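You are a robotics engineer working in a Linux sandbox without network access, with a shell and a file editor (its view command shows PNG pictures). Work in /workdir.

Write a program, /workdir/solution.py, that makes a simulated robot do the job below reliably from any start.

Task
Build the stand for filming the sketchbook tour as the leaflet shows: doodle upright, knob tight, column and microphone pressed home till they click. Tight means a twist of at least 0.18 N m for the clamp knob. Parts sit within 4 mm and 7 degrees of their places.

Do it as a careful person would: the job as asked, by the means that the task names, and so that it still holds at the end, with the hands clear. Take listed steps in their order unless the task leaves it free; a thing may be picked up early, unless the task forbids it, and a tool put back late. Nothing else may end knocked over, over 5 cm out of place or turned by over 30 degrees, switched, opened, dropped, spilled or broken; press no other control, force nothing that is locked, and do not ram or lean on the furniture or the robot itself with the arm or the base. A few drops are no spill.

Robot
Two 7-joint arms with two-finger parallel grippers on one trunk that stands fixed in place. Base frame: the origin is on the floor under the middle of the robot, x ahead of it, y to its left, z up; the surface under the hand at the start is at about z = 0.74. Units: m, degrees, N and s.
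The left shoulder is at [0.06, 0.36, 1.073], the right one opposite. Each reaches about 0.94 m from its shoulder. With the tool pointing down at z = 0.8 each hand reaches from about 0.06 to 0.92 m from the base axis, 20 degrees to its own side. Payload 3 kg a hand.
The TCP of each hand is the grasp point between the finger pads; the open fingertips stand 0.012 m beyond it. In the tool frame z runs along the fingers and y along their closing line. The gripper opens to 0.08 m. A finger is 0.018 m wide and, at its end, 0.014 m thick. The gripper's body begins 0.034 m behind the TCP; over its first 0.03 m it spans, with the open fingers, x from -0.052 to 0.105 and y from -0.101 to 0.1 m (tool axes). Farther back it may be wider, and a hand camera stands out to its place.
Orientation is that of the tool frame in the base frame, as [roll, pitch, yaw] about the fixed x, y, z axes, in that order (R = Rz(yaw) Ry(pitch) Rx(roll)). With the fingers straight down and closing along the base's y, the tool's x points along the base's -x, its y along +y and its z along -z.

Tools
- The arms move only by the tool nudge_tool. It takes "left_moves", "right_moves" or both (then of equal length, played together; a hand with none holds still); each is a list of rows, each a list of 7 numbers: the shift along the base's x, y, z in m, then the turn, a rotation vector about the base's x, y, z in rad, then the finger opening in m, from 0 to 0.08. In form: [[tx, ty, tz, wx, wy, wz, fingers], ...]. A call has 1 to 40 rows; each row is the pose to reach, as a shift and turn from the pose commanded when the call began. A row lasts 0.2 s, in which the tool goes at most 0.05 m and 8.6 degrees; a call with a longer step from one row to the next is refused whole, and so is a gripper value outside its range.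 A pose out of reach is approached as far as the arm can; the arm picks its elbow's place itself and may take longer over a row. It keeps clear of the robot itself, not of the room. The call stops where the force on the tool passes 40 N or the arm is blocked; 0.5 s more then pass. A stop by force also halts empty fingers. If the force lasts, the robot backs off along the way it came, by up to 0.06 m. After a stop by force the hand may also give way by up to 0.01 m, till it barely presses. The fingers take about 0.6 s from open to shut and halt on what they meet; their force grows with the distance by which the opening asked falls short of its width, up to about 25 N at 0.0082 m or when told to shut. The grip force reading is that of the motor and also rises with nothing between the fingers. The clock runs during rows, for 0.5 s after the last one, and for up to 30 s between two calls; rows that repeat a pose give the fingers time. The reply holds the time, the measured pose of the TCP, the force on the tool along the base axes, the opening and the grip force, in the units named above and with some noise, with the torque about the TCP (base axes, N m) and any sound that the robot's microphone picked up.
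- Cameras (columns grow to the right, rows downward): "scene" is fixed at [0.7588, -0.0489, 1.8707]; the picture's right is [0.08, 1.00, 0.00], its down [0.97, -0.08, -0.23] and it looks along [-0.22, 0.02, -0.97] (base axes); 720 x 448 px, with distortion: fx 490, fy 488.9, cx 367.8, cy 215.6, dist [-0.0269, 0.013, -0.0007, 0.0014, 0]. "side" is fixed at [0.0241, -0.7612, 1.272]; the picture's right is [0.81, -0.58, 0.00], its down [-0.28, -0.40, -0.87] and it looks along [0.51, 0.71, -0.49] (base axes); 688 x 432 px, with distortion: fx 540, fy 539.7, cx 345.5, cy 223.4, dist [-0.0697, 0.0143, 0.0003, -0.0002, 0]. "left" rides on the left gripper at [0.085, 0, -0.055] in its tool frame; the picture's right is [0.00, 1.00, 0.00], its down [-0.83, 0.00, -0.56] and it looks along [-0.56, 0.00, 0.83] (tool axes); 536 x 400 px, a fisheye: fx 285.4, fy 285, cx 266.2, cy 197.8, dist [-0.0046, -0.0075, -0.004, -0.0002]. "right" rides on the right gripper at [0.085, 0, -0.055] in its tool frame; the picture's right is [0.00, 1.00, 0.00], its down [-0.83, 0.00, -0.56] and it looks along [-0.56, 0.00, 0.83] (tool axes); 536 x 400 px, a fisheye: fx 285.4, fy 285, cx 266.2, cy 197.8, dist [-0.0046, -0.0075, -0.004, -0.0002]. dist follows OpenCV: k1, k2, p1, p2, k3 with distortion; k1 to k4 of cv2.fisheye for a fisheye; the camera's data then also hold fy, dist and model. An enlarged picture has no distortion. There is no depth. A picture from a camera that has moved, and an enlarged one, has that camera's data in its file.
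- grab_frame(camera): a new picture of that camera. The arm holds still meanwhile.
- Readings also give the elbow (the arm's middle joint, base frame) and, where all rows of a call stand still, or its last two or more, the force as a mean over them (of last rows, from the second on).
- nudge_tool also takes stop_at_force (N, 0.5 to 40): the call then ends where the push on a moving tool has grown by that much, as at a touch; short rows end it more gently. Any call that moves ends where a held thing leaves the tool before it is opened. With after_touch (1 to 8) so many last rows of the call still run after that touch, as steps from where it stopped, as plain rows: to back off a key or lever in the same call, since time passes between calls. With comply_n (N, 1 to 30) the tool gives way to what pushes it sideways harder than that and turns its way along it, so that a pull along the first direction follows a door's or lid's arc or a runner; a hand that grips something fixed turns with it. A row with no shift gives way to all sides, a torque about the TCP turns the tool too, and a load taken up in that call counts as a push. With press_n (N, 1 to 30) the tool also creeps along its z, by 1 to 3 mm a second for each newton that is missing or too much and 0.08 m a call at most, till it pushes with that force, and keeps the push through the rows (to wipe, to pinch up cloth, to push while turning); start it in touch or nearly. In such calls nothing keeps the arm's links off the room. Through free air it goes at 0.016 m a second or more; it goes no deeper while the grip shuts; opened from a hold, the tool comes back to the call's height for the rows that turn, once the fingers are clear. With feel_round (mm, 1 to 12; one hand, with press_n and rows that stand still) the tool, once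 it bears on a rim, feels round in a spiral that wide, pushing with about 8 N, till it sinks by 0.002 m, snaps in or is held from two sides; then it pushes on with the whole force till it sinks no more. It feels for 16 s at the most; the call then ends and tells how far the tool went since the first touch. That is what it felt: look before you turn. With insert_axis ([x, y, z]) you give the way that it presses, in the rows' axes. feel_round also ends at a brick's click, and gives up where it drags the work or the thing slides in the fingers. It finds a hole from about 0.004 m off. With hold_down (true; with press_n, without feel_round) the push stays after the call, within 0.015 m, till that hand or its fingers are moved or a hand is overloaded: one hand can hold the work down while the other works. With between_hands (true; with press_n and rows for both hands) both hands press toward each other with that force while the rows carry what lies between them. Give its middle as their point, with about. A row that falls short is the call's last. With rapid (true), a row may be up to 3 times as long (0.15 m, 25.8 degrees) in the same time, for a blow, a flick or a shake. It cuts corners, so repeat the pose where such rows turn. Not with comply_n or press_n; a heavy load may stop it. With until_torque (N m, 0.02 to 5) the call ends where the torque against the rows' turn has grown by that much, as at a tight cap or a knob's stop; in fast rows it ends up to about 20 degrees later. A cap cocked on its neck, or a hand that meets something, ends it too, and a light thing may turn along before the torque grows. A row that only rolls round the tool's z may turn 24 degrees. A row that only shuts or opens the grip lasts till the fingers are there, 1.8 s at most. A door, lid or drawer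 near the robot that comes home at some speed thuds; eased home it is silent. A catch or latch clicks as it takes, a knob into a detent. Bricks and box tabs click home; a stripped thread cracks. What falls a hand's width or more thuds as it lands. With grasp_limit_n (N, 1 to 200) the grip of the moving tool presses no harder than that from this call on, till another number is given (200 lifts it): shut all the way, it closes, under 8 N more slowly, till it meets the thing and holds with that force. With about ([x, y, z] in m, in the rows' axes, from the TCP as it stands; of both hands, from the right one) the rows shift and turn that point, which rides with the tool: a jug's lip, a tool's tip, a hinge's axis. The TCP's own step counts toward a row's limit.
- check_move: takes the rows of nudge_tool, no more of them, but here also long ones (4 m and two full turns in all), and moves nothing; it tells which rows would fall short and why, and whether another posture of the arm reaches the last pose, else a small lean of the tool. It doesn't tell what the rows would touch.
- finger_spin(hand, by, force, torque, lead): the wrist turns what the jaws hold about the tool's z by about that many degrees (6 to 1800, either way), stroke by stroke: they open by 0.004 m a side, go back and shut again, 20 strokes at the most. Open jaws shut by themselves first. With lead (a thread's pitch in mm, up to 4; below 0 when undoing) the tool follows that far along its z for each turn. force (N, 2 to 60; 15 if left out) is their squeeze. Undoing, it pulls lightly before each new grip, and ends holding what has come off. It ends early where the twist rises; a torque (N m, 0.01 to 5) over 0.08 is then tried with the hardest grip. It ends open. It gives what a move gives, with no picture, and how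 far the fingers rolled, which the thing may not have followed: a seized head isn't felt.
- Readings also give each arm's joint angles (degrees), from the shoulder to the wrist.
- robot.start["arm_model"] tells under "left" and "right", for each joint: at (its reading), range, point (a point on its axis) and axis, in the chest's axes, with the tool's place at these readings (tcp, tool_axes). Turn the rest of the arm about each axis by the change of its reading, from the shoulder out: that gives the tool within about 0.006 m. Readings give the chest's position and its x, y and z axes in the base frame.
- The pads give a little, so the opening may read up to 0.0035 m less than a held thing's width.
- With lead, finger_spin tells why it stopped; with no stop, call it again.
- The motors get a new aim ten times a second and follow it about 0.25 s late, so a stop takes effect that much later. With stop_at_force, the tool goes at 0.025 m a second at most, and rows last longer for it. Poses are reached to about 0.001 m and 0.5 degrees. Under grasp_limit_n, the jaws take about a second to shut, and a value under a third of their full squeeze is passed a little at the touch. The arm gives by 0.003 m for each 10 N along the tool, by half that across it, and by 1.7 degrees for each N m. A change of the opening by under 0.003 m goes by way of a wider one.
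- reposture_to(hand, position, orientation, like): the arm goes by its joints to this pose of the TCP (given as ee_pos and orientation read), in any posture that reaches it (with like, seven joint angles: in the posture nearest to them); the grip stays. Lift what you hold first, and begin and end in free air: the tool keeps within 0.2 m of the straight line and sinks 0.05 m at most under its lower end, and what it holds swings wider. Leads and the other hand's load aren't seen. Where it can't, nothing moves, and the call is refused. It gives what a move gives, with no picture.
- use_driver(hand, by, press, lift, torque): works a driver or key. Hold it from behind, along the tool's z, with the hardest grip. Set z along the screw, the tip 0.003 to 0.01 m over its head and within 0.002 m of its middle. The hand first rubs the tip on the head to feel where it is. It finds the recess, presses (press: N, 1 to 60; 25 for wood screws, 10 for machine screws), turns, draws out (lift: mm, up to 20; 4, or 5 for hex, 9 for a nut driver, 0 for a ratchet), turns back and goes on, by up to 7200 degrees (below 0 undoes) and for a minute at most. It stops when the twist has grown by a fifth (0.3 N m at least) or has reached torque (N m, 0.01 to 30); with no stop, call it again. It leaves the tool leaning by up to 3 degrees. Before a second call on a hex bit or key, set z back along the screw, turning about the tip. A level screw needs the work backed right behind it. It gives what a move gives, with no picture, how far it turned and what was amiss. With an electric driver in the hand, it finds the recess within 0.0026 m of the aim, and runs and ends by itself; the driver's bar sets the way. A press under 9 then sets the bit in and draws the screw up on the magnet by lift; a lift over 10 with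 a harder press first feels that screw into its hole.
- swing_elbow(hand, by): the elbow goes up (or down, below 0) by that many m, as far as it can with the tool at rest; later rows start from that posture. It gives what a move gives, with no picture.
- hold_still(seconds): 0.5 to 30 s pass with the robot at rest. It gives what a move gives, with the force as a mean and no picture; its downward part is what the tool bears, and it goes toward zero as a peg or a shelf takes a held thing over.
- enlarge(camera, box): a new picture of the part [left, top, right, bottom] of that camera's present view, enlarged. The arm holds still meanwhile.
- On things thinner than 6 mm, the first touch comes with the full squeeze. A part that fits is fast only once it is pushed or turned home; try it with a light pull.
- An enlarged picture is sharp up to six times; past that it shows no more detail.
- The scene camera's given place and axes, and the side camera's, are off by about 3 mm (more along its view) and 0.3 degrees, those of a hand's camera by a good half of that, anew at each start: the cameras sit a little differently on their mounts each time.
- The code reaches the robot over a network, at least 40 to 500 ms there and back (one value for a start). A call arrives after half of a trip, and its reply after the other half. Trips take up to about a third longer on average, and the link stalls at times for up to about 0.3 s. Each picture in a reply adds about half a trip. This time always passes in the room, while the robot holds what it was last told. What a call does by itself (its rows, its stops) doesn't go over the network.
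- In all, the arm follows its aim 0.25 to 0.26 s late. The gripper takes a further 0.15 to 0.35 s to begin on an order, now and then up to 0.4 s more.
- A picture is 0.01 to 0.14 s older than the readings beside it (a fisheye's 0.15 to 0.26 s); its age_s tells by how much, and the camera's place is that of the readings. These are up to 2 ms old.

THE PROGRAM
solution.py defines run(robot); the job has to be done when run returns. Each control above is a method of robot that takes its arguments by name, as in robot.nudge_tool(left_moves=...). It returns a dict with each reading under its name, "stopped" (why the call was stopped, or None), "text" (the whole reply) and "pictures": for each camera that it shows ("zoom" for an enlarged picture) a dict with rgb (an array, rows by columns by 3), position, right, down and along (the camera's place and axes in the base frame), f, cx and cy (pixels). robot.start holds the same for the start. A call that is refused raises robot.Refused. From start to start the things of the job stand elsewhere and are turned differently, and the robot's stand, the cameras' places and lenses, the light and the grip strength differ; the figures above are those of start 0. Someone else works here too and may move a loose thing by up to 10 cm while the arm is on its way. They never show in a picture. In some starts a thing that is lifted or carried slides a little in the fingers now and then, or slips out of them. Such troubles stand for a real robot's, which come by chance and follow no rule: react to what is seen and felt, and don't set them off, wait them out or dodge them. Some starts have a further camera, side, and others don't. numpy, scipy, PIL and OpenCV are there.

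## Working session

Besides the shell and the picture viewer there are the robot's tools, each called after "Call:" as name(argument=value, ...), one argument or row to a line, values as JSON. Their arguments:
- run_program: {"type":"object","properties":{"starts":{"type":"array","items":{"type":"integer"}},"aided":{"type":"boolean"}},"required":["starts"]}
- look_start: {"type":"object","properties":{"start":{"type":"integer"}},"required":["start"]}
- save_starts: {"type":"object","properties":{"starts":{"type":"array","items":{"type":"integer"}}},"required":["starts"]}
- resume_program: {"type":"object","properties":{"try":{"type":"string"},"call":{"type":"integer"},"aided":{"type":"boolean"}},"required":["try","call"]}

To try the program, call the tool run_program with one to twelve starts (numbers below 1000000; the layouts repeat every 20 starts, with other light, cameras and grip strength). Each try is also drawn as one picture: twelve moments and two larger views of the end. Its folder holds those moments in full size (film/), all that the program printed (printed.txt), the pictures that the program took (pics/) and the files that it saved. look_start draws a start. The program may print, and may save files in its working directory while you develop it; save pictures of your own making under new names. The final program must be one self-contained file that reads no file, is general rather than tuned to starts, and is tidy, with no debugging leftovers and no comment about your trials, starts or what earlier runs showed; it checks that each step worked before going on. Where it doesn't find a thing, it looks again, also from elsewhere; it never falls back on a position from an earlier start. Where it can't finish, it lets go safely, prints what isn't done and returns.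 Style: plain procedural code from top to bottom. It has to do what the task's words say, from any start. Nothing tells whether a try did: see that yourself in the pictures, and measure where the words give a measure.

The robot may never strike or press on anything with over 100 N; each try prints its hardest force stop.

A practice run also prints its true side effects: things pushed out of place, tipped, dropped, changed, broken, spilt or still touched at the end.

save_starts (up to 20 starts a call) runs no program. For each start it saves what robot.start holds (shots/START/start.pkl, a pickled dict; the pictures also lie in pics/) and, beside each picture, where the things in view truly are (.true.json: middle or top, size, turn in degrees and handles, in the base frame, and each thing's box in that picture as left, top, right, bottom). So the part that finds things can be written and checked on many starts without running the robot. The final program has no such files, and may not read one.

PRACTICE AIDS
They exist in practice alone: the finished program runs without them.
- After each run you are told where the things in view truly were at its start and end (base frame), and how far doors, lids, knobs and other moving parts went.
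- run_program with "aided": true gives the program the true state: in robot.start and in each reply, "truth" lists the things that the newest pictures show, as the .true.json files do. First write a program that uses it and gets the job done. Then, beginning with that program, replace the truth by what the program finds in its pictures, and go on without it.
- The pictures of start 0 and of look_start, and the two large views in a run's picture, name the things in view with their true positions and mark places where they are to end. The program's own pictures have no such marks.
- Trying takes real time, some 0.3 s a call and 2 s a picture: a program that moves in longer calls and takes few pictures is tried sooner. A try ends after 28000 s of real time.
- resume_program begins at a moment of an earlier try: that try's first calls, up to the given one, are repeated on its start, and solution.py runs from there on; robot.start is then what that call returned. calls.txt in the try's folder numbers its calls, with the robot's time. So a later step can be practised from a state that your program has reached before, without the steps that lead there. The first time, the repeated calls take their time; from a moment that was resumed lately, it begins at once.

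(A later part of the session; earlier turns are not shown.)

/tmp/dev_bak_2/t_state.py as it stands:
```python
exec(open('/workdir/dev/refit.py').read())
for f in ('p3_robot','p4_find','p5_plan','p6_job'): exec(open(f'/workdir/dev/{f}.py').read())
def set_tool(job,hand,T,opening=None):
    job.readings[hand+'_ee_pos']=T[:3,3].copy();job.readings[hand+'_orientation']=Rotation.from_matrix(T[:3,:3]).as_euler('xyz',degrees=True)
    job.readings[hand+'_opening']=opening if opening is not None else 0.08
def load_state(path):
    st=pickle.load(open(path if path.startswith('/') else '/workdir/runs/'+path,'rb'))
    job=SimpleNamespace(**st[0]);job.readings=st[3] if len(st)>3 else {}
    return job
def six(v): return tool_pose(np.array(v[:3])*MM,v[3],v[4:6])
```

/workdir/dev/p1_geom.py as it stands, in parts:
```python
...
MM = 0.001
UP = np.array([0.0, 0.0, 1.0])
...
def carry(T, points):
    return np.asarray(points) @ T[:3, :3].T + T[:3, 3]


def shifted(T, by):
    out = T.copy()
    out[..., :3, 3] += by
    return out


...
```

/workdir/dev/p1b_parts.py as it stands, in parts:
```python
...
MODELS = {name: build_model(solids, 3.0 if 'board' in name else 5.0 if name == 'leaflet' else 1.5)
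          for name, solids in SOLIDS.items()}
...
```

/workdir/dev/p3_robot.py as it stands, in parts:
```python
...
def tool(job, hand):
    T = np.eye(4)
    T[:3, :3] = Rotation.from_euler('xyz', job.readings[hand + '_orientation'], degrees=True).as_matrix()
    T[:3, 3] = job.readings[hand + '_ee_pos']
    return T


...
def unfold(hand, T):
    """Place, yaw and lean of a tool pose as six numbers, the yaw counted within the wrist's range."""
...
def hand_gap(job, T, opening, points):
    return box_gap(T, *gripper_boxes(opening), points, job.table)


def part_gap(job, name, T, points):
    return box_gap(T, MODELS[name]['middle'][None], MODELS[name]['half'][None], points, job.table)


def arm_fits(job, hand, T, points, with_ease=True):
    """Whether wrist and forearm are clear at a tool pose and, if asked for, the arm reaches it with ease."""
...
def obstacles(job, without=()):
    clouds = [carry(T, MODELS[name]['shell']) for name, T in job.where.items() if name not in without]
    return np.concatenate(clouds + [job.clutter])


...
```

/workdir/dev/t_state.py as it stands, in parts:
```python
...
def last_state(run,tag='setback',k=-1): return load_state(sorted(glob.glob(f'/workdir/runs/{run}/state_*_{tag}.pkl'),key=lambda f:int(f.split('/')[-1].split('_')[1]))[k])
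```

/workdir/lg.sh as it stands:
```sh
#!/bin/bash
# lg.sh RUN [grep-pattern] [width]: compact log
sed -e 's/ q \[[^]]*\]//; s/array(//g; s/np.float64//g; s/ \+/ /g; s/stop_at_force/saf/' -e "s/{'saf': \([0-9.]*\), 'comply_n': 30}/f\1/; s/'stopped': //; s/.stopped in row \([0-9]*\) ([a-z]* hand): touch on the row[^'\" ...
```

Call:
run_program(
  starts=[26,28,29,30,32,33,34,35,36,37,38,39],
  aided=true,
)

```text
start 26: the program ran to its end; ended at 1001 s after 351 calls; force stops 0; side effects: none; picture: runs/017_start26/film.png
truly, at the start (base frame, m): long spacer middle [0.349, -0.086, 0.77], turned 141.0 degrees; ring light middle [0.461, 0.283, 0.757], turned -92.0 degrees; short spacer middle [0.779, -0.393, 0.758], turned 8.0 degrees; camera arm middle [0.629, -0.313, 0.757], turned -146.0 degrees; small camera middle [0.489, 0.116, 0.765], turned -178.0 degrees; battery pack middle [0.377, 0.007, 0.75], turned 106.0 degrees; book rest middle [0.459, -0.252, 0.756], turned -167.0 degrees; open doodle book middle [0.41, -0.395, 0.758], turned -90.0 degrees; square column middle [0.606, 0.228, 0.763], turned -118.0 degrees; clamp knob middle [0.452, -0.512, 0.749], turned -122.0 degrees; microphone middle [0.677, -0.182, 0.761], turned -56.0 degrees; stand parts board middle [0.51, -0.325, 0.747], turned -90.0 degrees; stand parts board middle [0.496, 0.224, 0.749], turned -92.0 degrees; filming stand base middle [0.56, -0.05, 0.762], turned -90.0 degrees; filming stand leaflet middle [0.829, 0.032, 0.873], turned -90.0 degrees
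truly, at the end (base frame, m): long spacer middle [0.63, -0.05, 0.818], turned -180.0 degrees; ring light middle [0.561, -0.05, 0.859], turned -90.0 degrees; short spacer middle [0.63, -0.049, 0.887], turned 90.0 degrees; camera arm middle [0.575, -0.05, 0.916], turned -90.0 degrees; small camera middle [0.531, -0.05, 0.917], turned -89.0 degrees; battery pack middle [0.616, -0.111, 0.766], turned 90.0 degrees; book rest middle [0.531, -0.049, 0.766], turned -90.0 degrees; open doodle book middle [0.531, -0.05, 0.776], turned -90.0 degrees; square column middle [0.63, -0.05, 0.847], turned -90.0 degrees; clamp knob middle [0.63, -0.05, 0.936], turned -154.0 degrees; microphone middle [0.583, -0.05, 0.936], turned -43.0 degrees
The stand is built.

start 28: the program ran to its end; ended at 812 s after 316 calls; force stops 0; side effects: rig knob is still touched; picture: runs/017_start28/film.png
truly, at the start (base frame, m): long spacer middle [0.338, -0.386, 0.77], turned -171.0 degrees; ring light middle [0.429, 0.361, 0.757], turned -64.0 degrees; short spacer middle [0.454, -0.391, 0.758], turned 131.0 degrees; camera arm middle [0.551, -0.206, 0.757], turned -17.0 degrees; small camera middle [0.341, -0.043, 0.758], turned 158.0 degrees; battery pack middle [0.352, 0.042, 0.75], turned 164.0 degrees; book rest middle [0.383, -0.174, 0.756], turned 69.0 degrees; open doodle book middle [0.36, -0.295, 0.758], turned -90.0 degrees; square column middle [0.55, 0.308, 0.763], turned -110.0 degrees; clamp knob middle [0.741, -0.221, 0.749], turned -30.0 degrees; microphone middle [0.583, -0.341, 0.767], turned -95.0 degrees; stand parts board middle [0.46, -0.225, 0.747], turned -90.0 degrees; filming stand leaflet middle [0.732, 0.04, 0.873], turned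 -90.0 degrees; filming stand base middle [0.51, 0.05, 0.762], turned -90.0 degrees; yellow t-shirt middle [0.661, -0.529, 0.777], its own corners (two of the hem, then the upper outer ends) [[0.58, -0.484, 0.742], [0.748, -0.46, 0.752], [0.726, -0.514, 0.741], [0.626, -0.53, 0.741]], the middle of its top edge [0.748, -0.589, 0.746], 19% lying open; stand parts board middle [0.44, 0.301, 0.749], turned -90.0 degrees
truly, at the end (base frame, m): long spacer middle [0.58, 0.05, 0.818], turned -180.0 degrees; ring light middle [0.512, 0.05, 0.857], turned -90.0 degrees; short spacer middle [0.58, 0.05, 0.888], turned 180.0 degrees; camera arm middle [0.524, 0.05, 0.913], turned -90.0 degrees; small camera middle [0.341, -0.043, 0.758], turned 158.0 degrees; battery pack middle [0.565, -0.011, 0.766], turned 90.0 degrees; book rest middle [0.48, 0.05, 0.766], turned 90.0 degrees; open doodle book middle [0.48, 0.05, 0.776], turned -90.0 degrees; square column middle [0.58, 0.05, 0.847], turned -90.0 degrees; clamp knob middle [0.742, -0.219, 0.794], turned -40.0 degrees; microphone middle [0.583, -0.341, 0.767], turned -95.0 degrees; filming stand leaflet middle [0.732, 0.04, 0.873], turned -90.0 degrees; stand parts board middle [0.46, -0.225, 0.747], turned -90.0 degrees; yellow t-shirt middle [0.661, -0.529, 0.777], its own corners (two of the hem, then the upper outer ends) [[0.58, -0.484, 0.742], [0.748, -0.46, 0.752], [0.726, -0.514, 0.741], [0.626, -0.53, 0.741]], the middle of its top edge [0.748, -0.589, 0.746], 19% lying open; filming stand base middle [0.51, 0.05, 0.762], turned -90.0 degrees
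Setback: the long spacer slipped out of the fingers
Setback: there is no clear way for the right arm
Setback: there is no clear way for the right arm
Setback: there is no clear way for the right arm
CAPPED

start 29: the program ran to its end; ended at 1045 s after 445 calls; force stops 0; side effects: none; picture: runs/017_start29/film.png
truly, at the start (base frame, m): long spacer middle [0.485, -0.187, 0.776], turned 88.0 degrees; ring light middle [0.577, 0.275, 0.757], turned -91.0 degrees; short spacer middle [0.544, -0.219, 0.763], turned 49.0 degrees; camera arm middle [0.727, -0.322, 0.757], turned -94.0 degrees; small camera middle [0.504, 0.029, 0.758], turned -46.0 degrees; battery pack middle [0.48, 0.173, 0.759], turned -109.0 degrees; book rest middle [0.607, -0.258, 0.756], turned -91.0 degrees; open doodle book middle [0.511, -0.367, 0.758], turned -91.0 degrees; square column middle [0.722, 0.22, 0.763], turned -86.0 degrees; clamp knob middle [0.493, -0.084, 0.749], turned -166.0 degrees; microphone middle [0.437, -0.222, 0.761], turned -140.0 degrees; stand parts board middle [0.612, 0.216, 0.749], turned -91.0 degrees; filming stand base middle [0.66, -0.05, 0.762], turned -90.0 degrees; stand parts board middle [0.612, -0.298, 0.747], turned -91.0 degrees
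truly, at the end (base frame, m): long spacer middle [0.73, -0.049, 0.818], turned -180.0 degrees; ring light middle [0.662, -0.049, 0.859], turned -90.0 degrees; short spacer middle [0.731, -0.049, 0.887], turned 90.0 degrees; camera arm middle [0.675, -0.049, 0.916], turned -90.0 degrees; small camera middle [0.631, -0.049, 0.917], turned -90.0 degrees; battery pack middle [0.716, -0.111, 0.766], turned 90.0 degrees; book rest middle [0.631, -0.049, 0.766], turned -90.0 degrees; open doodle book middle [0.631, -0.049, 0.776], turned -90.0 degrees; square column middle [0.73, -0.049, 0.847], turned -90.0 degrees; clamp knob middle [0.73, -0.049, 0.936], turned 77.0 degrees; microphone middle [0.683, -0.049, 0.936], turned -147.0 degrees
Setback: the knob is no longer between the fingers
The stand is built.

start 30: the program ran to its end; ended at 981 s after 393 calls; force stops 0; side effects: rig mic is still touched; picture: runs/017_start30/film.png
truly, at the start (base frame, m): long spacer middle [0.34, -0.311, 0.776], turned -22.0 degrees; ring light middle [0.332, 0.22, 0.757], turned 35.0 degrees; short spacer middle [0.387, -0.277, 0.763], turned 162.0 degrees; camera arm middle [0.602, -0.342, 0.757], turned -48.0 degrees; small camera middle [0.372, -0.029, 0.758], turned -97.0 degrees; battery pack middle [0.496, 0.162, 0.756], turned 153.0 degrees; book rest middle [0.444, -0.396, 0.756], turned 104.0 degrees; open doodle book middle [0.36, -0.445, 0.758], turned -90.0 degrees; square column middle [0.558, 0.162, 0.763], turned -104.0 degrees; clamp knob middle [0.347, -0.556, 0.749], turned -30.0 degrees; microphone middle [0.64, -0.093, 0.761], turned -137.0 degrees; stand parts board middle [0.46, -0.375, 0.747], turned -90.0 degrees;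 stand parts board middle [0.448, 0.155, 0.749], turned -90.0 degrees; filming stand base middle [0.51, -0.1, 0.762], turned -90.0 degrees; yellow t-shirt middle [0.661, -0.678, 0.777], its own corners (two of the hem, then the upper outer ends) [[0.58, -0.634, 0.742], [0.748, -0.609, 0.752], [0.726, -0.664, 0.741], [0.626, -0.679, 0.741]], the middle of its top edge [0.748, -0.739, 0.746], 19% lying open; filming stand leaflet middle [0.794, -0.062, 0.873], turned -89.0 degrees
truly, at the end (base frame, m): long spacer middle [0.579, -0.1, 0.818], turned 0.0 degrees; ring light middle [0.511, -0.1, 0.859], turned -90.0 degrees; short spacer middle [0.58, -0.1, 0.888], turned 180.0 degrees; camera arm middle [0.524, -0.1, 0.916], turned -90.0 degrees; small camera middle [0.372, -0.029, 0.758], turned -97.0 degrees; battery pack middle [0.565, -0.162, 0.766], turned 90.0 degrees; book rest middle [0.479, -0.101, 0.766], turned 90.0 degrees; open doodle book middle [0.479, -0.101, 0.776], turned -90.0 degrees; square column middle [0.579, -0.1, 0.847], turned -90.0 degrees; clamp knob middle [0.579, -0.1, 0.936], turned -18.0 degrees; microphone middle [0.639, -0.092, 0.805], turned -137.0 degrees; filming stand base middle [0.509, -0.1, 0.762], turned -90.0 degrees; filming stand leaflet middle [0.794, -0.062, 0.873], turned -89.0 degrees; stand parts board middle [0.448, 0.155, 0.749], turned -90.0 degrees; stand parts board middle [0.46, -0.375, 0.747], turned -90.0 degrees
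Setback: the microphone is not where it was
Setback: there is no clear way for the right arm
Setback: there is no clear way for the right arm
Setback: there is no clear way for the right arm
CAPPED

start 32: the program ran to its end; ended at 1113 s after 386 calls; force stops 0; side effects: none; picture: runs/017_start32/film.png
truly, at the start (base frame, m): long spacer middle [0.678, -0.404, 0.77], turned -151.0 degrees; ring light middle [0.503, 0.386, 0.757], turned -79.0 degrees; short spacer middle [0.473, -0.015, 0.758], turned 77.0 degrees; camera arm middle [0.747, -0.191, 0.757], turned -142.0 degrees; small camera middle [0.548, 0.202, 0.764], turned -30.0 degrees; battery pack middle [0.802, 0.327, 0.75], turned -10.0 degrees; book rest middle [0.603, -0.165, 0.756], turned -89.0 degrees; open doodle book middle [0.51, -0.277, 0.758], turned -89.0 degrees; square column middle [0.719, 0.313, 0.763], turned -84.0 degrees; clamp knob middle [0.516, -0.189, 0.755], turned 82.0 degrees; microphone middle [0.815, -0.327, 0.761], turned 59.0 degrees; filming stand base middle [0.66, 0.05, 0.762], turned -90.0 degrees; stand parts board middle [0.609, 0.313, 0.749], turned -93.0 degrees; stand parts board middle [0.609, -0.205, 0.747], turned -89.0 degrees
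truly, at the end (base frame, m): long spacer middle [0.73, 0.051, 0.818], turned -90.0 degrees; ring light middle [0.661, 0.051, 0.859], turned -90.0 degrees; short spacer middle [0.73, 0.05, 0.887], turned 90.0 degrees; camera arm middle [0.675, 0.05, 0.916], turned -90.0 degrees; small camera middle [0.631, 0.051, 0.917], turned 90.0 degrees; battery pack middle [0.715, -0.012, 0.766], turned 89.0 degrees; book rest middle [0.63, 0.051, 0.766], turned -90.0 degrees; open doodle book middle [0.63, 0.051, 0.776], turned -90.0 degrees; square column middle [0.73, 0.05, 0.847], turned -90.0 degrees; clamp knob middle [0.73, 0.05, 0.936], turned 44.0 degrees; microphone middle [0.683, 0.05, 0.936], turned 99.0 degrees
Setback: the ring light slipped out of the fingers
The stand is built.

start 33: the program ran to its end; ended at 891 s after 400 calls; force stops 0; side effects: none; picture: runs/017_start33/film.png
truly, at the start (base frame, m): long spacer middle [0.441, 0.068, 0.77], turned -30.0 degrees; ring light middle [0.499, 0.411, 0.757], turned -90.0 degrees; short spacer middle [0.543, -0.381, 0.758], turned -7.0 degrees; camera arm middle [0.733, -0.13, 0.751], turned 169.0 degrees; small camera middle [0.823, 0.42, 0.758], turned 33.0 degrees; battery pack middle [0.484, 0.263, 0.761], turned -55.0 degrees; book rest middle [0.718, -0.286, 0.75], turned 78.0 degrees; open doodle book middle [0.436, -0.221, 0.758], turned -91.0 degrees; square column middle [0.645, 0.36, 0.763], turned -102.0 degrees; clamp knob middle [0.518, -0.17, 0.755], turned -37.0 degrees; microphone middle [0.603, -0.065, 0.767], turned 69.0 degrees; stand parts board middle [0.537, -0.153, 0.747], turned -91.0 degrees; stand parts board middle [0.535, 0.353, 0.749], turned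 -90.0 degrees; filming stand base middle [0.61, 0.1, 0.762], turned -90.0 degrees; yellow t-shirt middle [0.761, -0.478, 0.777], its own corners (two of the hem, then the upper outer ends) [[0.68, -0.434, 0.742], [0.848, -0.409, 0.752], [0.826, -0.464, 0.741], [0.726, -0.479, 0.741]], the middle of its top edge [0.848, -0.539, 0.746], 19% lying open
truly, at the end (base frame, m): long spacer middle [0.68, 0.1, 0.818], turned -90.0 degrees; ring light middle [0.611, 0.1, 0.859], turned -90.0 degrees; short spacer middle [0.68, 0.1, 0.888], turned 90.0 degrees; camera arm middle [0.625, 0.1, 0.916], turned -90.0 degrees; small camera middle [0.581, 0.1, 0.917], turned 90.0 degrees; battery pack middle [0.666, 0.038, 0.766], turned -90.0 degrees; book rest middle [0.581, 0.101, 0.766], turned 90.0 degrees; open doodle book middle [0.581, 0.101, 0.776], turned -90.0 degrees; square column middle [0.68, 0.1, 0.847], turned -90.0 degrees; clamp knob middle [0.68, 0.1, 0.936], turned -39.0 degrees; microphone middle [0.632, 0.1, 0.936], turned 93.0 degrees
Setback: the ring light slipped out of the fingers
The stand is built.

start 34: the program ran to its end; ended at 3515 s after 998 calls; force stops 0; side effects: rig long on the floor; picture: runs/017_start34/film.png
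truly, at the start (base frame, m): long spacer middle [0.34, -0.354, 0.77], turned 115.0 degrees; ring light middle [0.489, 0.282, 0.757], turned -87.0 degrees; short spacer middle [0.364, -0.155, 0.758], turned 119.0 degrees; camera arm middle [0.59, -0.349, 0.757], turned -179.0 degrees; small camera middle [0.344, 0.236, 0.758], turned -96.0 degrees; battery pack middle [0.408, 0.133, 0.76], turned 77.0 degrees; book rest middle [0.506, -0.309, 0.756], turned -91.0 degrees; open doodle book middle [0.41, -0.395, 0.758], turned -90.0 degrees; square column middle [0.638, 0.238, 0.763], turned -81.0 degrees; clamp knob middle [0.76, -0.368, 0.749], turned -34.0 degrees; microphone middle [0.702, -0.273, 0.761], turned 139.0 degrees; filming stand leaflet middle [0.844, 0.048, 0.873], turned -98.0 degrees; stand parts board middle [0.51, -0.325, 0.747], turned -90.0 degrees; stand parts board middle [0.528, 0.226, 0.749], turned -87.0 degrees; filming stand base middle [0.56, -0.05, 0.762], turned -90.0 degrees
truly, at the end (base frame, m): long spacer middle [-0.817, -0.053, 0.013], turned -36.0 degrees; ring light middle [0.489, 0.282, 0.757], turned -87.0 degrees; short spacer middle [0.364, -0.155, 0.758], turned 119.0 degrees; camera arm middle [0.59, -0.349, 0.757], turned -179.0 degrees; small camera middle [0.344, 0.236, 0.758], turned -96.0 degrees; battery pack middle [0.616, -0.112, 0.766], turned -90.0 degrees; book rest middle [0.531, -0.05, 0.766], turned -90.0 degrees; open doodle book middle [0.531, -0.05, 0.776], turned -90.0 degrees; square column middle [0.63, -0.05, 0.847], turned -90.0 degrees; clamp knob middle [0.76, -0.368, 0.749], turned -34.0 degrees; microphone middle [0.702, -0.273, 0.761], turned 139.0 degrees; stand parts board middle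 [0.528, 0.226, 0.749], turned -87.0 degrees; filming stand leaflet middle [0.844, 0.048, 0.873], turned -98.0 degrees
Setback: the long spacer slipped out of the fingers
Setback: the long spacer is nowhere to be seen
Setback: the long spacer is nowhere to be seen
Setback: the long spacer is nowhere to be seen
CAPPED

start 35: the program did not end by itself; ended at 83 s after 49 calls; force stops 0; side effects: none; picture: runs/017_start35/film.png
truly, at the start (base frame, m): long spacer middle [0.519, -0.07, 0.776], turned 107.0 degrees; ring light middle [0.529, 0.422, 0.757], turned -92.0 degrees; short spacer middle [0.579, -0.337, 0.758], turned 40.0 degrees; camera arm middle [0.644, -0.218, 0.757], turned -118.0 degrees; small camera middle [0.452, 0.158, 0.758], turned -134.0 degrees; battery pack middle [0.467, 0.332, 0.76], turned -55.0 degrees; book rest middle [0.417, 0.039, 0.75], turned -94.0 degrees; open doodle book middle [0.46, -0.245, 0.758], turned -90.0 degrees; square column middle [0.674, 0.367, 0.763], turned -93.0 degrees; clamp knob middle [0.521, -0.234, 0.755], turned 115.0 degrees; microphone middle [0.858, -0.149, 0.761], turned 162.0 degrees; stand parts board middle [0.564, 0.363, 0.749], turned -92.0 degrees; filming stand leaflet middle [0.857, 0.206, 0.873], turned -93.0 degrees; filming stand base middle [0.61, 0.1, 0.762], turned -90.0 degrees; stand parts board middle [0.56, -0.175, 0.747], turned -90.0 degrees
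truly, at the end (base frame, m): long spacer middle [0.519, -0.07, 0.776], turned 107.0 degrees; ring light middle [0.529, 0.422, 0.757], turned -92.0 degrees; short spacer middle [0.579, -0.337, 0.758], turned 40.0 degrees; camera arm middle [0.644, -0.218, 0.757], turned -118.0 degrees; small camera middle [0.452, 0.158, 0.758], turned -134.0 degrees; battery pack middle [0.467, 0.332, 0.76], turned -55.0 degrees; book rest middle [0.417, 0.039, 0.75], turned -94.0 degrees; open doodle book middle [0.46, -0.245, 0.758], turned -90.0 degrees; square column middle [0.674, 0.367, 0.763], turned -93.0 degrees; clamp knob middle [0.521, -0.234, 0.755], turned 115.0 degrees; microphone middle [0.858, -0.149, 0.761], turned 162.0 degrees; filming stand base middle [0.61, 0.1, 0.762], turned -90.0 degrees; filming stand leaflet middle [0.857, 0.206, 0.873], turned -93.0 degrees; stand parts board middle [0.564, 0.363, 0.749], turned -92.0 degrees; stand parts board middle [0.56, -0.175, 0.747], turned -90.0 degrees

start 36: the program ran to its end; ended at 810 s after 354 calls; force stops 0; side effects: none; picture: runs/017_start36/film.png
truly, at the start (base frame, m): long spacer middle [0.797, -0.25, 0.77], turned -19.0 degrees; ring light middle [0.573, 0.283, 0.757], turned -90.0 degrees; short spacer middle [0.503, -0.064, 0.758], turned -131.0 degrees; camera arm middle [0.616, -0.318, 0.757], turned 167.0 degrees; small camera middle [0.655, 0.171, 0.765], turned 158.0 degrees; battery pack middle [0.462, 0.059, 0.75], turned -69.0 degrees; book rest middle [0.899, -0.336, 0.75], turned 30.0 degrees; open doodle book middle [0.51, -0.395, 0.758], turned -90.0 degrees; square column middle [0.72, 0.232, 0.763], turned -120.0 degrees; clamp knob middle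 [0.628, -0.5, 0.749], turned 49.0 degrees; microphone middle [0.674, -0.182, 0.761], turned 65.0 degrees; stand parts board middle [0.61, 0.225, 0.749], turned -90.0 degrees; stand parts board middle [0.61, -0.325, 0.747], turned -90.0 degrees; filming stand base middle [0.66, -0.05, 0.762], turned -90.0 degrees; filming stand leaflet middle [0.933, 0.028, 0.873], turned -80.0 degrees
truly, at the end (base frame, m): long spacer middle [0.73, -0.049, 0.818], turned 0.0 degrees; ring light middle [0.661, -0.05, 0.859], turned -90.0 degrees; short spacer middle [0.73, -0.05, 0.888], turned -90.0 degrees; camera arm middle [0.675, -0.05, 0.916], turned -91.0 degrees; small camera middle [0.631, -0.049, 0.917], turned -90.0 degrees; battery pack middle [0.716, -0.112, 0.766], turned -90.0 degrees; book rest middle [0.631, -0.049, 0.766], turned 90.0 degrees; open doodle book middle [0.631, -0.049, 0.776], turned -90.0 degrees; square column middle [0.73, -0.05, 0.847], turned -90.0 degrees; clamp knob middle [0.73, -0.05, 0.936], turned 87.0 degrees; microphone middle [0.682, -0.05, 0.936], turned 69.0 degrees
The stand is built.

start 37: the program ran to its end; ended at 1039 s after 453 calls; force stops 0; side effects: none; picture: runs/017_start37/film.png
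truly, at the start (base frame, m): long spacer middle [0.428, 0.194, 0.77], turned 120.0 degrees; ring light middle [0.457, 0.459, 0.757], turned -74.0 degrees; short spacer middle [0.633, -0.278, 0.763], turned 164.0 degrees; camera arm middle [0.655, -0.149, 0.757], turned -180.0 degrees; small camera middle [0.435, 0.097, 0.758], turned -160.0 degrees; battery pack middle [0.732, 0.343, 0.75], turned 146.0 degrees; book rest middle [0.549, -0.397, 0.75], turned -141.0 degrees; open doodle book middle [0.46, -0.245, 0.758], turned -90.0 degrees; square column middle [0.67, 0.382, 0.763], turned -97.0 degrees; clamp knob middle [0.55, -0.062, 0.755], turned -7.0 degrees; microphone middle [0.586, -0.136, 0.767], turned -88.0 degrees; stand parts board middle [0.56, -0.175, 0.747], turned -90.0 degrees; stand parts board middle [0.56, 0.375, 0.749], turned -90.0 degrees; yellow t-shirt middle [0.761, -0.478, 0.777], its own corners (two of the hem, then the upper outer ends) [[0.68, -0.434, 0.742], [0.848, -0.409, 0.752], [0.826, -0.464, 0.741], [0.726, -0.479, 0.741]], the middle of its top edge [0.848, -0.539, 0.746], 19% lying open; filming stand base middle [0.61, 0.1, 0.762], turned -90.0 degrees; filming stand leaflet middle [0.833, 0.021, 0.873], turned -93.0 degrees
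truly, at the end (base frame, m): long spacer middle [0.68, 0.1, 0.818], turned 90.0 degrees; ring light middle [0.611, 0.1, 0.859], turned -90.0 degrees; short spacer middle [0.68, 0.1, 0.888], turned 180.0 degrees; camera arm middle [0.625, 0.1, 0.916], turned -90.0 degrees; small camera middle [0.581, 0.1, 0.917], turned -90.0 degrees; battery pack middle [0.665, 0.038, 0.766], turned -90.0 degrees; book rest middle [0.581, 0.1, 0.766], turned -90.0 degrees; open doodle book middle [0.581, 0.1, 0.776], turned -90.0 degrees; square column middle [0.68, 0.1, 0.847], turned -90.0 degrees; clamp knob middle [0.68, 0.1, 0.936], turned -30.0 degrees; microphone middle [0.632, 0.1, 0.936], turned -75.0 degrees
Setback: the arm has shifted too far in the fingers
Setback: the camera has shifted too far in the fingers
The stand is built.

start 38: the program did not end by itself; ended at 69 s after 49 calls; force stops 0; side effects: none; picture: runs/017_start38/film.png
truly, at the start (base frame, m): long spacer middle [0.756, -0.083, 0.77], turned -74.0 degrees; ring light middle [0.523, 0.433, 0.757], turned -90.0 degrees; short spacer middle [0.738, -0.347, 0.758], turned -84.0 degrees; camera arm middle [0.655, -0.149, 0.757], turned -180.0 degrees; small camera middle [0.398, 0.202, 0.758], turned 89.0 degrees; battery pack middle [0.429, 0.339, 0.756], turned 123.0 degrees; book rest middle [0.47, -0.099, 0.756], turned 4.0 degrees; open doodle book middle [0.46, -0.245, 0.758], turned -90.0 degrees; square column middle [0.67, 0.382, 0.763], turned -83.0 degrees; clamp knob middle [0.538, -0.368, 0.749], turned -78.0 degrees; microphone middle [0.695, -0.252, 0.767], turned -117.0 degrees; stand parts board middle [0.56, -0.175, 0.747], turned -90.0 degrees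; stand parts board middle [0.56, 0.375, 0.749], turned -90.0 degrees; filming stand base middle [0.61, 0.1, 0.762], turned -90.0 degrees; yellow t-shirt middle [0.761, -0.478, 0.777], its own corners (two of the hem, then the upper outer ends) [[0.68, -0.434, 0.742], [0.848, -0.409, 0.752], [0.826, -0.464, 0.741], [0.726, -0.479, 0.741]], the middle of its top edge [0.848, -0.539, 0.746], 19% lying open; filming stand leaflet middle [0.897, 0.096, 0.873], turned -89.0 degrees
truly, at the end (base frame, m): long spacer middle [0.756, -0.083, 0.77], turned -74.0 degrees; ring light middle [0.523, 0.433, 0.757], turned -90.0 degrees; short spacer middle [0.738, -0.347, 0.758], turned -84.0 degrees; camera arm middle [0.655, -0.149, 0.757], turned -180.0 degrees; small camera middle [0.398, 0.202, 0.758], turned 89.0 degrees; battery pack middle [0.429, 0.339, 0.756], turned 123.0 degrees; book rest middle [0.47, -0.099, 0.756], turned 4.0 degrees; open doodle book middle [0.46, -0.245, 0.758], turned -90.0 degrees; square column middle [0.67, 0.382, 0.763], turned -83.0 degrees; clamp knob middle [0.538, -0.368, 0.749], turned -78.0 degrees; microphone middle [0.695, -0.252, 0.767], turned -117.0 degrees; filming stand base middle [0.61, 0.1, 0.762], turned -90.0 degrees; filming stand leaflet middle [0.897, 0.096, 0.873], turned -89.0 degrees; stand parts board middle [0.56, 0.375, 0.749], turned -90.0 degrees; stand parts board middle [0.56, -0.175, 0.747], turned -90.0 degrees

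start 39: the program ran to its end; ended at 1008 s after 398 calls; force stops 0; side effects: none; picture: runs/017_start39/film.png
truly, at the start (base frame, m): long spacer middle [0.347, -0.092, 0.77], turned 99.0 degrees; ring light middle [0.451, 0.212, 0.757], turned 164.0 degrees; short spacer middle [0.344, -0.159, 0.758], turned 39.0 degrees; camera arm middle [0.656, -0.429, 0.755], turned 94.0 degrees; small camera middle [0.497, 0.062, 0.764], turned 47.0 degrees; battery pack middle [0.63, 0.169, 0.753], turned 112.0 degrees; book rest middle [0.508, -0.374, 0.756], turned -58.0 degrees; open doodle book middle [0.369, -0.466, 0.758], turned -96.0 degrees; square column middle [0.568, 0.173, 0.763], turned -144.0 degrees; clamp knob middle [0.288, -0.485, 0.749], turned -165.0 degrees; microphone middle [0.418, -0.363, 0.767], turned 111.0 degrees; stand parts board middle [0.476, -0.406, 0.747], turned -96.0 degrees; stand parts board middle [0.458, 0.168, 0.749], turned -91.0 degrees; filming stand base middle [0.51, -0.1, 0.762], turned -90.0 degrees; filming stand leaflet middle [0.755, -0.112, 0.873], turned -86.0 degrees
truly, at the end (base frame, m): long spacer middle [0.58, -0.1, 0.818], turned 90.0 degrees; ring light middle [0.512, -0.1, 0.859], turned -90.0 degrees; short spacer middle [0.581, -0.1, 0.888], turned 90.0 degrees; camera arm middle [0.525, -0.1, 0.916], turned -90.0 degrees; small camera middle [0.482, -0.1, 0.917], turned -90.0 degrees; battery pack middle [0.566, -0.161, 0.766], turned 90.0 degrees; book rest middle [0.48, -0.1, 0.766], turned -90.0 degrees; open doodle book middle [0.48, -0.101, 0.776], turned -90.0 degrees; square column middle [0.58, -0.1, 0.847], turned -90.0 degrees; clamp knob middle [0.58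, -0.1, 0.936], turned -136.0 degrees; microphone middle [0.533, -0.1, 0.936], turned 150.0 degrees
Setback: the long spacer slipped out of the fingers
The stand is built.
```

```bash
cd /workdir; free -m; for s in 35 38; do echo == $s; tail -3 runs/017_start$s/log.txt | cut -c1-200; tail -5 runs/017_start$s/printed.txt; ls runs/017_start$s | head -20 | tr '\n' ' '; done; dmesg 2>/dev/null | tail -5; cat /sys/fs/cgroup/memory.events /sys/fs/cgroup/memory.max /sys/fs/cgroup/memory.peak 2>/dev/null; for s in 26 28 29 30 32 33 34 36 37 39; do tail -1 runs/017_start$s/log.txt; done | tr '\n' ' '
```

```text
               total        used        free      shared  buff/cache   available
Mem:            3987         330        3715          13         130        3656
Swap:              0           0           0
== 35
sight leaflet scene [('0.40', [0.837, 0.206, 0.873], 1.0), ('0.29', [0.844, 0.193, 0.873], 1.0)] 10.2s
sight left board scene [('0.65', [0.563, 0.363, 0.749], 1.0), ('0.54', [0.562, 0.363, 0.749], 1.0)] 0.4s
sight right board scene [('0.74', [0.562, -0.176, 0.747], 1.0), ('0.38', [0.513, -0.177, 0.747], 1.0)] 0.5s
calls.txt film film.png log.txt pics printed.txt solution.py v == 38
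  #47 t63.6 nudge r 12  [610.5  99.1 794.2  45.   -0.1  -0. ] F [0.9, -0.2, -1.1] o 0.0204 q [ 28  52  15  83 -16  47   4] 
  #48 t67.2 nudge r 19 {'stop_at_force': 3, 'comply_n': 30} [610.3 100.9 768.5  45.   -0.1   0.1] F [0.5, -0.2, 1.2] o 0.0203 q [ 29  55  14  82 -16  46   4] {'stopped': "stopped in row 16 (right hand
  #49 t69.4 nudge r 8 {'stop_at_force': 12, 'comply_n': 30} [611.  100.6 794.   45.   -0.1  -0. ] F [-0.4, 0.2, 0.1] o 0.0204 q [ 28  52  15  83 -16  47   4] 
calls.txt film film.png log.txt pics printed.txt solution.py v cpu 108 cpu 141 cpu 213 cpu 168 cpu 132 cpu 149 cpu 1491 cpu 113 cpu 170 cpu 169 
```

```bash
cd /workdir; ./lg.sh 017_start28 '' 210 | tail -22; echo; ./lg.sh 017_start30 '' 210 | tail -14; echo; ./lg.sh 017_start34 '' 200 | grep -B22 -A2 'slipped'
```

```text
fit recognise knob v [300, 303] x4 score 0.67 moved [-0.29 -0.22 0.67] [-0.03 -0. 0.27] err [-0.8 1.2 1.4]
fit recognise knob v [300, 303] x4 score 0.67 moved [-0.27 -0.27 0.62] [-0.53 -0.11 0.13] err [-0.8 1.1 1.4]
plan knob ('right', 'ASIDE', 'cost 5.5', 'tcp', [0.4, 2.4, 20.]), 'pick', [-18., 11., 12.]), 'place', [80., -15., 3.]), 'fall', (0.0))
 #304 t770.9 r 3 [759. -236.1 835.7 -18.8 11.4 11.8] F [0.2, 0.3, 0.3] o 0.0448 
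 #305 t773.6 r 8 f6 [752. -230.5 809. -18.3 11.3 11.9] F [0.1, -0.2, -0.2] o 0.0448 
 #306 t775.1 r 2 f6 [752.1 -230.6 809.1 -18.4 11.4 11.9] F [-0.2, 0.0, 0.2] o 0.0448 
 #307 t776.7 r 2 f6 [753.1 -230.7 810.1 -18.3 11.3 11.9] F [0.2, 0.1, 0.7] o 0.0448 
 #308 t780.6 r 14 f6 [742.5 -220.5 761.1 -18.4 11.4 11.9] F [-0.5, -0.2, 0.0] o 0.0448 
fit pick_up knob v [309] x1 score 0.71 moved [0.04 -0.15 -0.21] [0.08 0.23 -0.19] err [-0.8 1. 1.2]
 #310 t784.1 r 3 [742.4 -220.6 762.2 -18.3 11.6 12.1] F [-0.7, 0.3, 2.4] o 0.0292 
fit measure_grip knob v [311] x1 score 0.55 moved [-0.7 0.26 -0.09] [-3.37 -0.03 12.52] err [-0.7 0.5 0.4]
 #312 t789.0 r 13 f12 [742.5 -220. 805.8 -18.3 11.7 12.1] F [0.3, 0.0, -0.6] o 0.0292 
 #313 t791.6 swing r 0 {'by': 0.4} [742.6 -220.2 806. -18.3 11.7 12.1] F [0.5, -0.6, -0.8] o 0.0292 {'right hand out of reach, approached as far as the arm can': 'row 1'}
SETBACK there is no clear way for the right arm
 #314 t799.5 swing r 0 {'by': 0.4} [742.6 -220.3 805.9 -18.3 11.7 12.1] F [-0.8, -0.2, 0.9] o 0.0292 {'right hand out of reach, approached as far as the arm can': 'row 1'}
SETBACK there is no clear way for the right arm
 #315 t807.6 swing r 0 {'by': 0.4} [742.6 -220.3 805.9 -18.3 11.7 12.1] F [0.0, -0.2, -0.1] o 0.0291 {'right hand out of reach, approached as far as the arm can': 'row 1'}
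SETBACK there is no clear way for the right arm
 #316 t812.0 swing r 0 {'by': 0.4} [742.6 -220.3 805.9 -18.3 11.7 12.1] F [-0.1, 0.2, -0.8] o 0.0291 {'right hand out of reach, approached as far as the arm can': 'row 1'}
SETBACK there is no clear way for the right arm
CAPPED
cpu 141

fit pick_up microphone v [386] x1 score 0.84 moved [0.42 0.12 0.44] [0.06 0.26 -0.03] err [0.6 -0.2 0.7]
 #387 t958.9 r 3 [641.3 -93.1 773.5 33.1 2. 9.8] F [1.3, -1.6, 2.5] o 0.0195 
fit measure_grip microphone v [388] x1 score 0.66 moved [-0.57 -0.11 -0.11] [-0.04 0.15 -0.] err [0.2 0.8 0.3]
 #389 t962.8 r 13 f12 [640.2 -92.6 817.4 33. 2. 10.] F [0.3, 0.3, 0.3] o 0.0195 
 #390 t965.8 swing r 0 {'by': 0.4} [640.3 -92.6 817.4 33.1 2. 10.] F [0.2, 1.1, 0.2] o 0.0195 {'right hand out of reach, approached as far as the arm can': 'row 1'}
SETBACK there is no clear way for the right arm
 #391 t971.8 swing r 0 {'by': 0.4} [640.3 -92.6 817.4 33.1 2. 10.] F [0.0, 0.3, 0.4] o 0.0195 {'right hand out of reach, approached as far as the arm can': 'row 1'}
SETBACK there is no clear way for the right arm
 #392 t976.5 swing r 0 {'by': 0.4} [640.3 -92.6 817.4 33.1 2. 10.] F [-0.8, -0.8, -0.5] o 0.0195 {'right hand out of reach, approached as far as the arm can': 'row 1'}
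SETBACK there is no clear way for the right arm
 #393 t981.0 swing r 0 {'by': 0.4} [640.3 -92.6 817.4 33. 2. 10.] F [-0.4, 0.0, -0.7] o 0.0195 {'right hand out of reach, approached as far as the arm can': 'row 1'}
SETBACK there is no clear way for the right arm
CAPPED
cpu 168

 #155 t360.9 l 3 [630.1 -46.4 850. -90. -60. 0.] F [-0.9, 0.4, -1.1] o 0.0227 
 #156 t364.7 l 12 f6 [631. -12. 870. -89.7 -60. 0.3] F [0.5, -0.6, -0.9] o 0.0227 
TRUE base [0.56, -0.05, 0.762] -90.0 colu [-0.3 0. -0.2] -90.0
===== long spacer at call 156 cpu 98
plan long spacer ('right', 'stand', 'cost 7.6', 'tcp', [-5.7, -0. , 60.7]), 'pick', [25., -19., 41.]), 'place', [180., -0., -45.]), 'fall', (0.0))
 #158 t372.8 l 26 [270.1 619.3 1100.2 29.7 -0.1 0.3] F [0.3, -0.2, -0.5] o 0.0227 
 #159 t378.9 repos l 0 {'position': [0.27, 0.62, 1.1], 'orientation': [179.99999999999997, 0.0, -150.0], 'like': [-51.03557390449569, -40.332942174001985, 0.020354517345607573, 151.2557541257194, 0.01
 #161 t383.8 r 15 [448.8 -390.5 880.2 24.8 -19. 40.8] F [-0.2, 0.2, 0.6] o 0.08 
fit recognise long spacer v [162] x4 score 0.86 moved [0.17 0.7 0.23] [-0.05 -0.17 0.15] err [-0. 0.8 1.4]
fit refresh_neighbours right board v [162] x1 score 0.71 moved [0.52 3.77 0.] [-0. 0. 0.15] err
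plan long spacer ('right', 'stand', 'cost 7.6', 'tcp', [-5.7, -0. , 60.7]), 'pick', [25., -19., 41.]), 'place', [180., -0., -45.]), 'fall', (0.0))
 #164 t388.3 r 5 [393.1 -329. 854.9 24.7 -18.9 40.8] F [-0.1, 0.2, 0.1] o 0.0398 
fit recognise long spacer v [162, 165] x4 score 0.86 moved [-0.5 0.23 -0.94] [-0.12 -0.06 -0.01] err [-0.5 1. 0.4]
plan long spacer ('right', 'stand', 'cost 7.6', 'tcp', [-5.7, -0. , 60.7]), 'pick', [25., -19., 41.]), 'place', [180., -0., -45.]), 'fall', (0.0))
 #166 t392.2 r 3 [393.1 -329.1 854.9 24.8 -19. 40.8] F [-0.2, -0.3, 0.7] o 0.0398 
 #167 t395.1 r 8 f6 [376.4 -335.3 836. 25.3 -19.3 40.6] F [1.1, 0.1, -0.5] o 0.0398 
 #168 t399.1 r 14 f6 [344.4 -350.9 801.4 25.3 -19.3 40.6] F [-0.2, -0.2, 0.9] o 0.0398 
fit pick_up long spacer v [169] x1 score 0.85 moved [0.02 -0.22 0.21] [0.06 0.07 -0.17] err [-0.5 0.8 0.6]
 #170 t402.3 r 3 [344.5 -350.9 801.6 24.8 -19. 40.8] F [-0.3, 0.3, 1.3] o 0.0258 
fit measure_grip long spacer v [171] x1 score 0.82 moved [0.03 0.84 -0.02] [-0.11 0.05 -0.07] err [0.2 0.5 0.5]
 #172 t407.6 r 13 f12 [344.4 -350.7 846.3 24.7 -18.9 40.8] F [-0.5, 0.4, -0.3] o 0.0258 
 #174 t414.3 r 40 [449.9 -237.3 1053.5 82.9 -11.9 8.4] F [0.4, -0.2, 1.1] o 0.0001 {'stopped in row 20 (right hand): the held thing left the tool; the commanded pose is now the measured one', 'heard':
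SETBACK the long spacer slipped out of the fingers
 #175 t416.4 r 3 [449.7 -237.6 1053.4 82.8 -11.9 8.4] F [-0.6, 0.9, -0.1] o 0.0081 
 #177 t422.3 r 20 [270.3 -619.8 1100.4 -29.8 0.2 -0.] F [-0.4, -0.1, -1.1] o 0.0081 
```

```bash
cd /workdir; cat > /tmp/d2.py <<'EOF'
exec(open('/workdir/dev/t_state.py').read())
for run in ('017_start28','017_start30'):
    job=last_state(run,k=-1); h=job.held; T=tool(job,h.hand); print(run,h.name,h.onto_stand,unfold(h.hand,T))
    P=obstacles(job); op=job.readings[h.hand+'_opening']
    for d,nm in ((UP,'up'),(-T[:3,2],'back')):
        print(nm,[(round(hand_gap(job,shifted(T,d*z),op,P)/MM,1),round(part_gap(job,h.name,shifted(T,d*z)@h.grip,P)/MM,1),bool(arm_fits(job,h.hand,shifted(T,d*z),P,False))) for z in np.arange(-0.04,0.2,0.02)])
    for n,W in job.where.items():
        g=[round(hand_gap(job,shifted(T,UP*z),op,carry(W,MODELS[n]['shell']))/MM) for z in np.arange(0,0.2,0.02)]
        if min(g)<20: print(n,g,W[:3,3])
EOF
OMP_NUM_THREADS=1 python3 /tmp/d2.py 2>&1 | sed 's/np.float64//g; s/[()]//g' | cut -c1-300; ./lg.sh 017_start28 'sight leaf|plan knob' 170;  ./lg.sh 017_start30 'sight leaf|plan micro|sight micro|recognise micro' 170
```

```text
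017_start28 knob False [  0.74  -0.22   0.81 -18.3   11.71  12.08]
up [8.2, 3.1, True, 7.5, 23.1, True, 9.0, 25.0, True, 2.0, 25.0, True, -5.5, 25.0, True, -14.0, 22.0, True, -21.2, 20.7, True, -27.3, 19.1, True, -24.1, 17.4, True, -9.1, 19.9, True, -4.9, 22.8, True, 14.3, 25.0, True]
back [4.2, 4.9, True, 6.0, 24.0, True, 9.0, 25.0, True, 5.5, 25.0, True, 2.2, 25.0, True, -0.4, 25.0, True, -4.3, 25.0, True, -5.0, 25.0, True, -5.0, 25.0, True, 1.0, 25.0, True, 3.0, 25.0, True, 22.0, 25.0, True]
leaflet [9, 2, -5, -14, -21, -27, -24, -9, -5, 14] [0.74 0.04 0.74]
017_start30 microphone True [ 0.64 -0.09  0.82 33.04  2.01 10.04]
up [2.6, 3.0, False, 2.9, 12.7, True, 3.9, 17.1, True, 3.9, 23.1, True, 2.3, 25.0, True, 1.6, 25.0, True, 6.8, 25.0, True, 16.2, 25.0, True, 23.9, 25.0, True, 25.0, 25.0, True, 25.0, 25.0, True, 25.0, 25.0, True]
back [-1.7, 3.6, False, 0.4, 12.4, True, 3.9, 17.1, True, 4.2, 25.0, True, 4.8, 25.0, True, 5.2, 25.0, True, 7.7, 25.0, True, 25.0, 25.0, True, 25.0, 25.0, True, 25.0, 25.0, True, 25.0, 25.0, True, 25.0, 25.0, True]
leaflet [19, 25, 25, 25, 25, 25, 25, 25, 25, 25] [ 0.8  -0.06  0.74]
column [8, 8, 7, 9, 15, 25, 25, 25, 25, 25] [ 0.58 -0.1   0.76]
long spacer [15, 24, 24, 25, 25, 25, 25, 25, 25, 25] [ 0.58 -0.1   0.79]
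ring light [4, 15, 25, 24, 25, 25, 25, 25, 25, 25] [ 0.58 -0.1   0.85]
short spacer [4, 4, 7, 15, 24, 24, 25, 25, 25, 25] [ 0.58 -0.1   0.87]
arm [5, 4, 4, 5, 15, 25, 24, 25, 25, 25] [ 0.58 -0.1   0.9 ]
knob [5, 4, 2, 2, 7, 16, 25, 25, 25, 25] [ 0.58 -0.1   0.93]
sight leaflet scene [('0.59', [0.716, 0.041, 0.873], 1.0), ('0.35', [0.716, 0.13, 0.873], 1.0)]
sight leaflet scene [('0.56', [0.719, 0.04, 0.873], 1.0), ('0.44', [0.745, 0.04, 0.872], 1.0)]
plan knob None
plan knob ('right', 'ASIDE', 'cost 4.4', 'tcp', [0.3, 1.7, 17.3]), 'pick', [-21., 6., 14.]), 'place', [80., -15., 3.]), 'fall', (0.0))
plan knob ('right', 'stand', 'cost 0.5', 'tcp', [-0. , -0. , 14.7]), 'pick', [60., 0., -0.]), 'place', [60., 0., 0.]), 'fall', (0.0))
plan knob ('right', 'ASIDE', 'cost 5.5', 'tcp', [0.4, 2.4, 20.]), 'pick', [-19., 11., 12.]), 'place', [80., -15., 3.]), 'fall', (0.0))
plan knob ('right', 'ASIDE', 'cost 5.5', 'tcp', [0.4, 2.4, 20.]), 'pick', [-18., 11., 12.]), 'place', [80., -15., 3.]), 'fall', (0.0))
sight leaflet scene [('0.48', [0.792, -0.068, 0.873], 1.0), ('0.40', [0.776, -0.067, 0.873], 1.0)]
sight leaflet scene [('0.42', [0.774, -0.065, 0.873], 1.0), ('0.34', [0.781, -0.23, 0.873], 1.0)]
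sight microphone scene [('0.81', [0.641, -0.092, 0.764], 1.0), ('0.26', [0.704, -0.588, 0.764], 1.0)]
plan microphone ('right', 'stand', 'cost 5.3', 'tcp', [-0. , 0.5, 32.2]), 'pick', [-31., -2., 10.]), 'place', [90., -7., -0.]), 'fall', (0.0))
fit recognise microphone v [359] x4 score 0.00 moved [0. 0. 0.] [0. 0. 0.] err [1. 0.7 0.]
fit recognise microphone v [359] x4 score 0.00 moved [0. 0. 0.] [0. 0. 0.] err [1. 0.7 0.]
fit recognise microphone v [359] x8 score 0.00 moved [0. 0. 0.] [0. 0. 0.] err [1. 0.7 6.]
fit recognise microphone v [373, 376] x4 score 0.92 moved [-0.43 -0.45 -1.16] [0.02 0.08 1.05] err [0.6 0.3 -1.1]
plan microphone ('right', 'stand', 'cost 4.2', 'tcp', [-0. , 0.5, 32.2]), 'pick', [31., 2., 10.]), 'place', [90., -7., -0.]), 'fall', (0.0))
fit recognise microphone v [379] x4 score 0.84 moved [0.19 -0.71 0.13] [0.01 0.07 1.95] err [0.8 -0.4 -1.]
plan microphone ('right', 'stand', 'cost 4.3', 'tcp', [-0. , 0.5, 32.2]), 'pick', [33., 2., 10.]), 'place', [90., -7., -0.]), 'fall', (0.0))
fit recognise microphone v [379, 382] x4 score 0.82 moved [-0.55 0.15 1.22] [0.01 0.05 0.6] err [0.2 -0.3 0.2]
plan microphone ('right', 'stand', 'cost 4.6', 'tcp', [-0. , 0.5, 32.2]), 'pick', [33., 2., 10.]), 'place', [90., -7., -0.]), 'fall', (0.0))
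```

```bash
cd /workdir; ./lg.sh 017_start29 '' 180 | grep -B9 'no longer'; ./lg.sh 017_start37 '' 180 | grep -B12 'shifted too far' | grep -v '^ #'
```

```text
plan knob ('right', 'stand', 'cost 0.9', 'tcp', [-0. , 0. , 14.7]), 'pick', [65., 0., -0.]), 'place', [60., 0., 0.]), 'fall', (0.0))
 #285 t542.5 r 8 [494.5 -85.7 827.9 64.8 -0.1 0.] F [-0.6, 0.8, -0.4] o 0.045 
fit recognise knob v [283, 286] x4 score 0.64 moved [-0.9 -0.14 1.25] [0.01 -0.01 -1.86] err [0.2 -1. 0.5]
fit recognise knob v [283, 286] x4 score 0.64 moved [-0.94 -0.17 1.35] [0.17 0.02 -1.73] err [0.2 -1. 0.6]
plan knob ('right', 'stand', 'cost 0.9', 'tcp', [-0. , 0. , 14.7]), 'pick', [63., 0., -0.]), 'place', [60., 0., 0.]), 'fall', (0.0))
 #287 t546.8 r 3 [494.6 -85.7 828.1 64.7 -0. -0.] F [-1.1, -0.1, 0.7] o 0.045 
 #288 t548.8 r 7 f6 [493.4 -84.9 805. 62.9 -0.1 0.] F [0.0, 0.6, -0.1] o 0.045 
 #289 t552.2 r 14 f6 [492.4 -85. 755.5 62.9 -0.1 0.] F [0.0, 0.5, 1.0] o 0.045 
fit pick_up knob v [290] x1 score 0.00 moved [-0.91 -0.53 -0.4] [-0.04 0.05 -12.99] err [-41.7 -45.5 0.1]
SETBACK the knob is no longer between the fingers
fit measure_grip arm v [248] x1 score 0.31 moved [0.04 -0.27 0.05] [-0.04 -0.33 -0.09] err [1. -0.4 1.4]
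fit check_grip arm v [248] x6 score 0.32 moved [0. -0.4 0.34] [-0.12 -0.4 -0.34] err [0.9 -0.3 1.1]
fit check_grip arm v [248] x12 score 0.32 moved [-0.26 -0.37 0.53] [-0.11 -0.48 -0.31] err [0.7 -0.3 0.9]
fit measure_grip arm v [251] x1 score 0.32 moved [-0.04 -0.28 -0.03] [-0.03 -0.06 -0.08] err [0.4 -0.6 1.]
fit check_grip arm v [251] x6 score 0.33 moved [0. -0.55 -0.37] [-0.11 -0.25 -0.31] err [0.4 -0.3 1.3]
fit check_grip arm v [251] x12 score 0.32 moved [-0.68 -0.47 0.15] [-0.11 -0.48 -0.27] err [-0.3 -0.4 0.8]
fit measure_grip arm v [254] x1 score 0.31 moved [-0.05 -0.28 -0.04] [-0.03 -0.05 -0.07] err [0.9 0.1 0.8]
fit check_grip arm v [254] x6 score 0.33 moved [-0. -0.54 -0.4] [-0.12 -0.24 -0.3] err [0.9 0.4 1.2]
fit check_grip arm v [254] x12 score 0.33 moved [-0.98 -0.48 0.3] [-0.12 -0.54 -0.26] err [-0.1 0.3 0.5]
SETBACK the arm has shifted too far in the fingers
--
fit measure_grip camera v [379] x1 score 0.31 moved [0.05 -0.58 -0.01] [-0.01 -0.26 -0.01] err [-0.5 0.1 1.6]
fit check_grip camera v [379] x6 score 0.31 moved [-0.02 -0.61 2.3] [-0.01 0.31 -0.05] err [-0.5 0. -0.7]
fit check_grip camera v [379] x12 score 0.31 moved [2.14 -0.45 5.78] [-0.04 12.49 -0.03] err [-2.6 0.2 -4.2]
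fit measure_grip camera v [382] x1 score 0.28 moved [0.05 -0.6 -0.] [-0.01 -0.3 -0.01] err [0.1 -0. 1.3]
fit check_grip camera v [382] x6 score 0.30 moved [0.02 -0.78 0.36] [0.02 -2.61 -0.04] err [0.1 -0.2 0.9]
fit check_grip camera v [382] x12 score 0.31 moved [2.52 -0.47 5.7] [-0.06 10.72 -0.03] err [-2.4 0.1 -4.4]
fit measure_grip camera v [385] x1 score 0.27 moved [0.03 -0.45 -0.03] [-0.01 -0.17 -0.01] err [-0.5 -0.1 1.9]
fit check_grip camera v [385] x6 score 0.31 moved [2.37 -0.49 4.63] [-0.04 14.36 -0.04] err [-2.9 -0.2 -2.7]
fit check_grip camera v [385] x12 score 0.33 moved [5.72 -0.1 2.08] [-0.01 13.61 -0.01] err [-6.2 0.1 -0.2]
SETBACK the camera has shifted too far in the fingers
```

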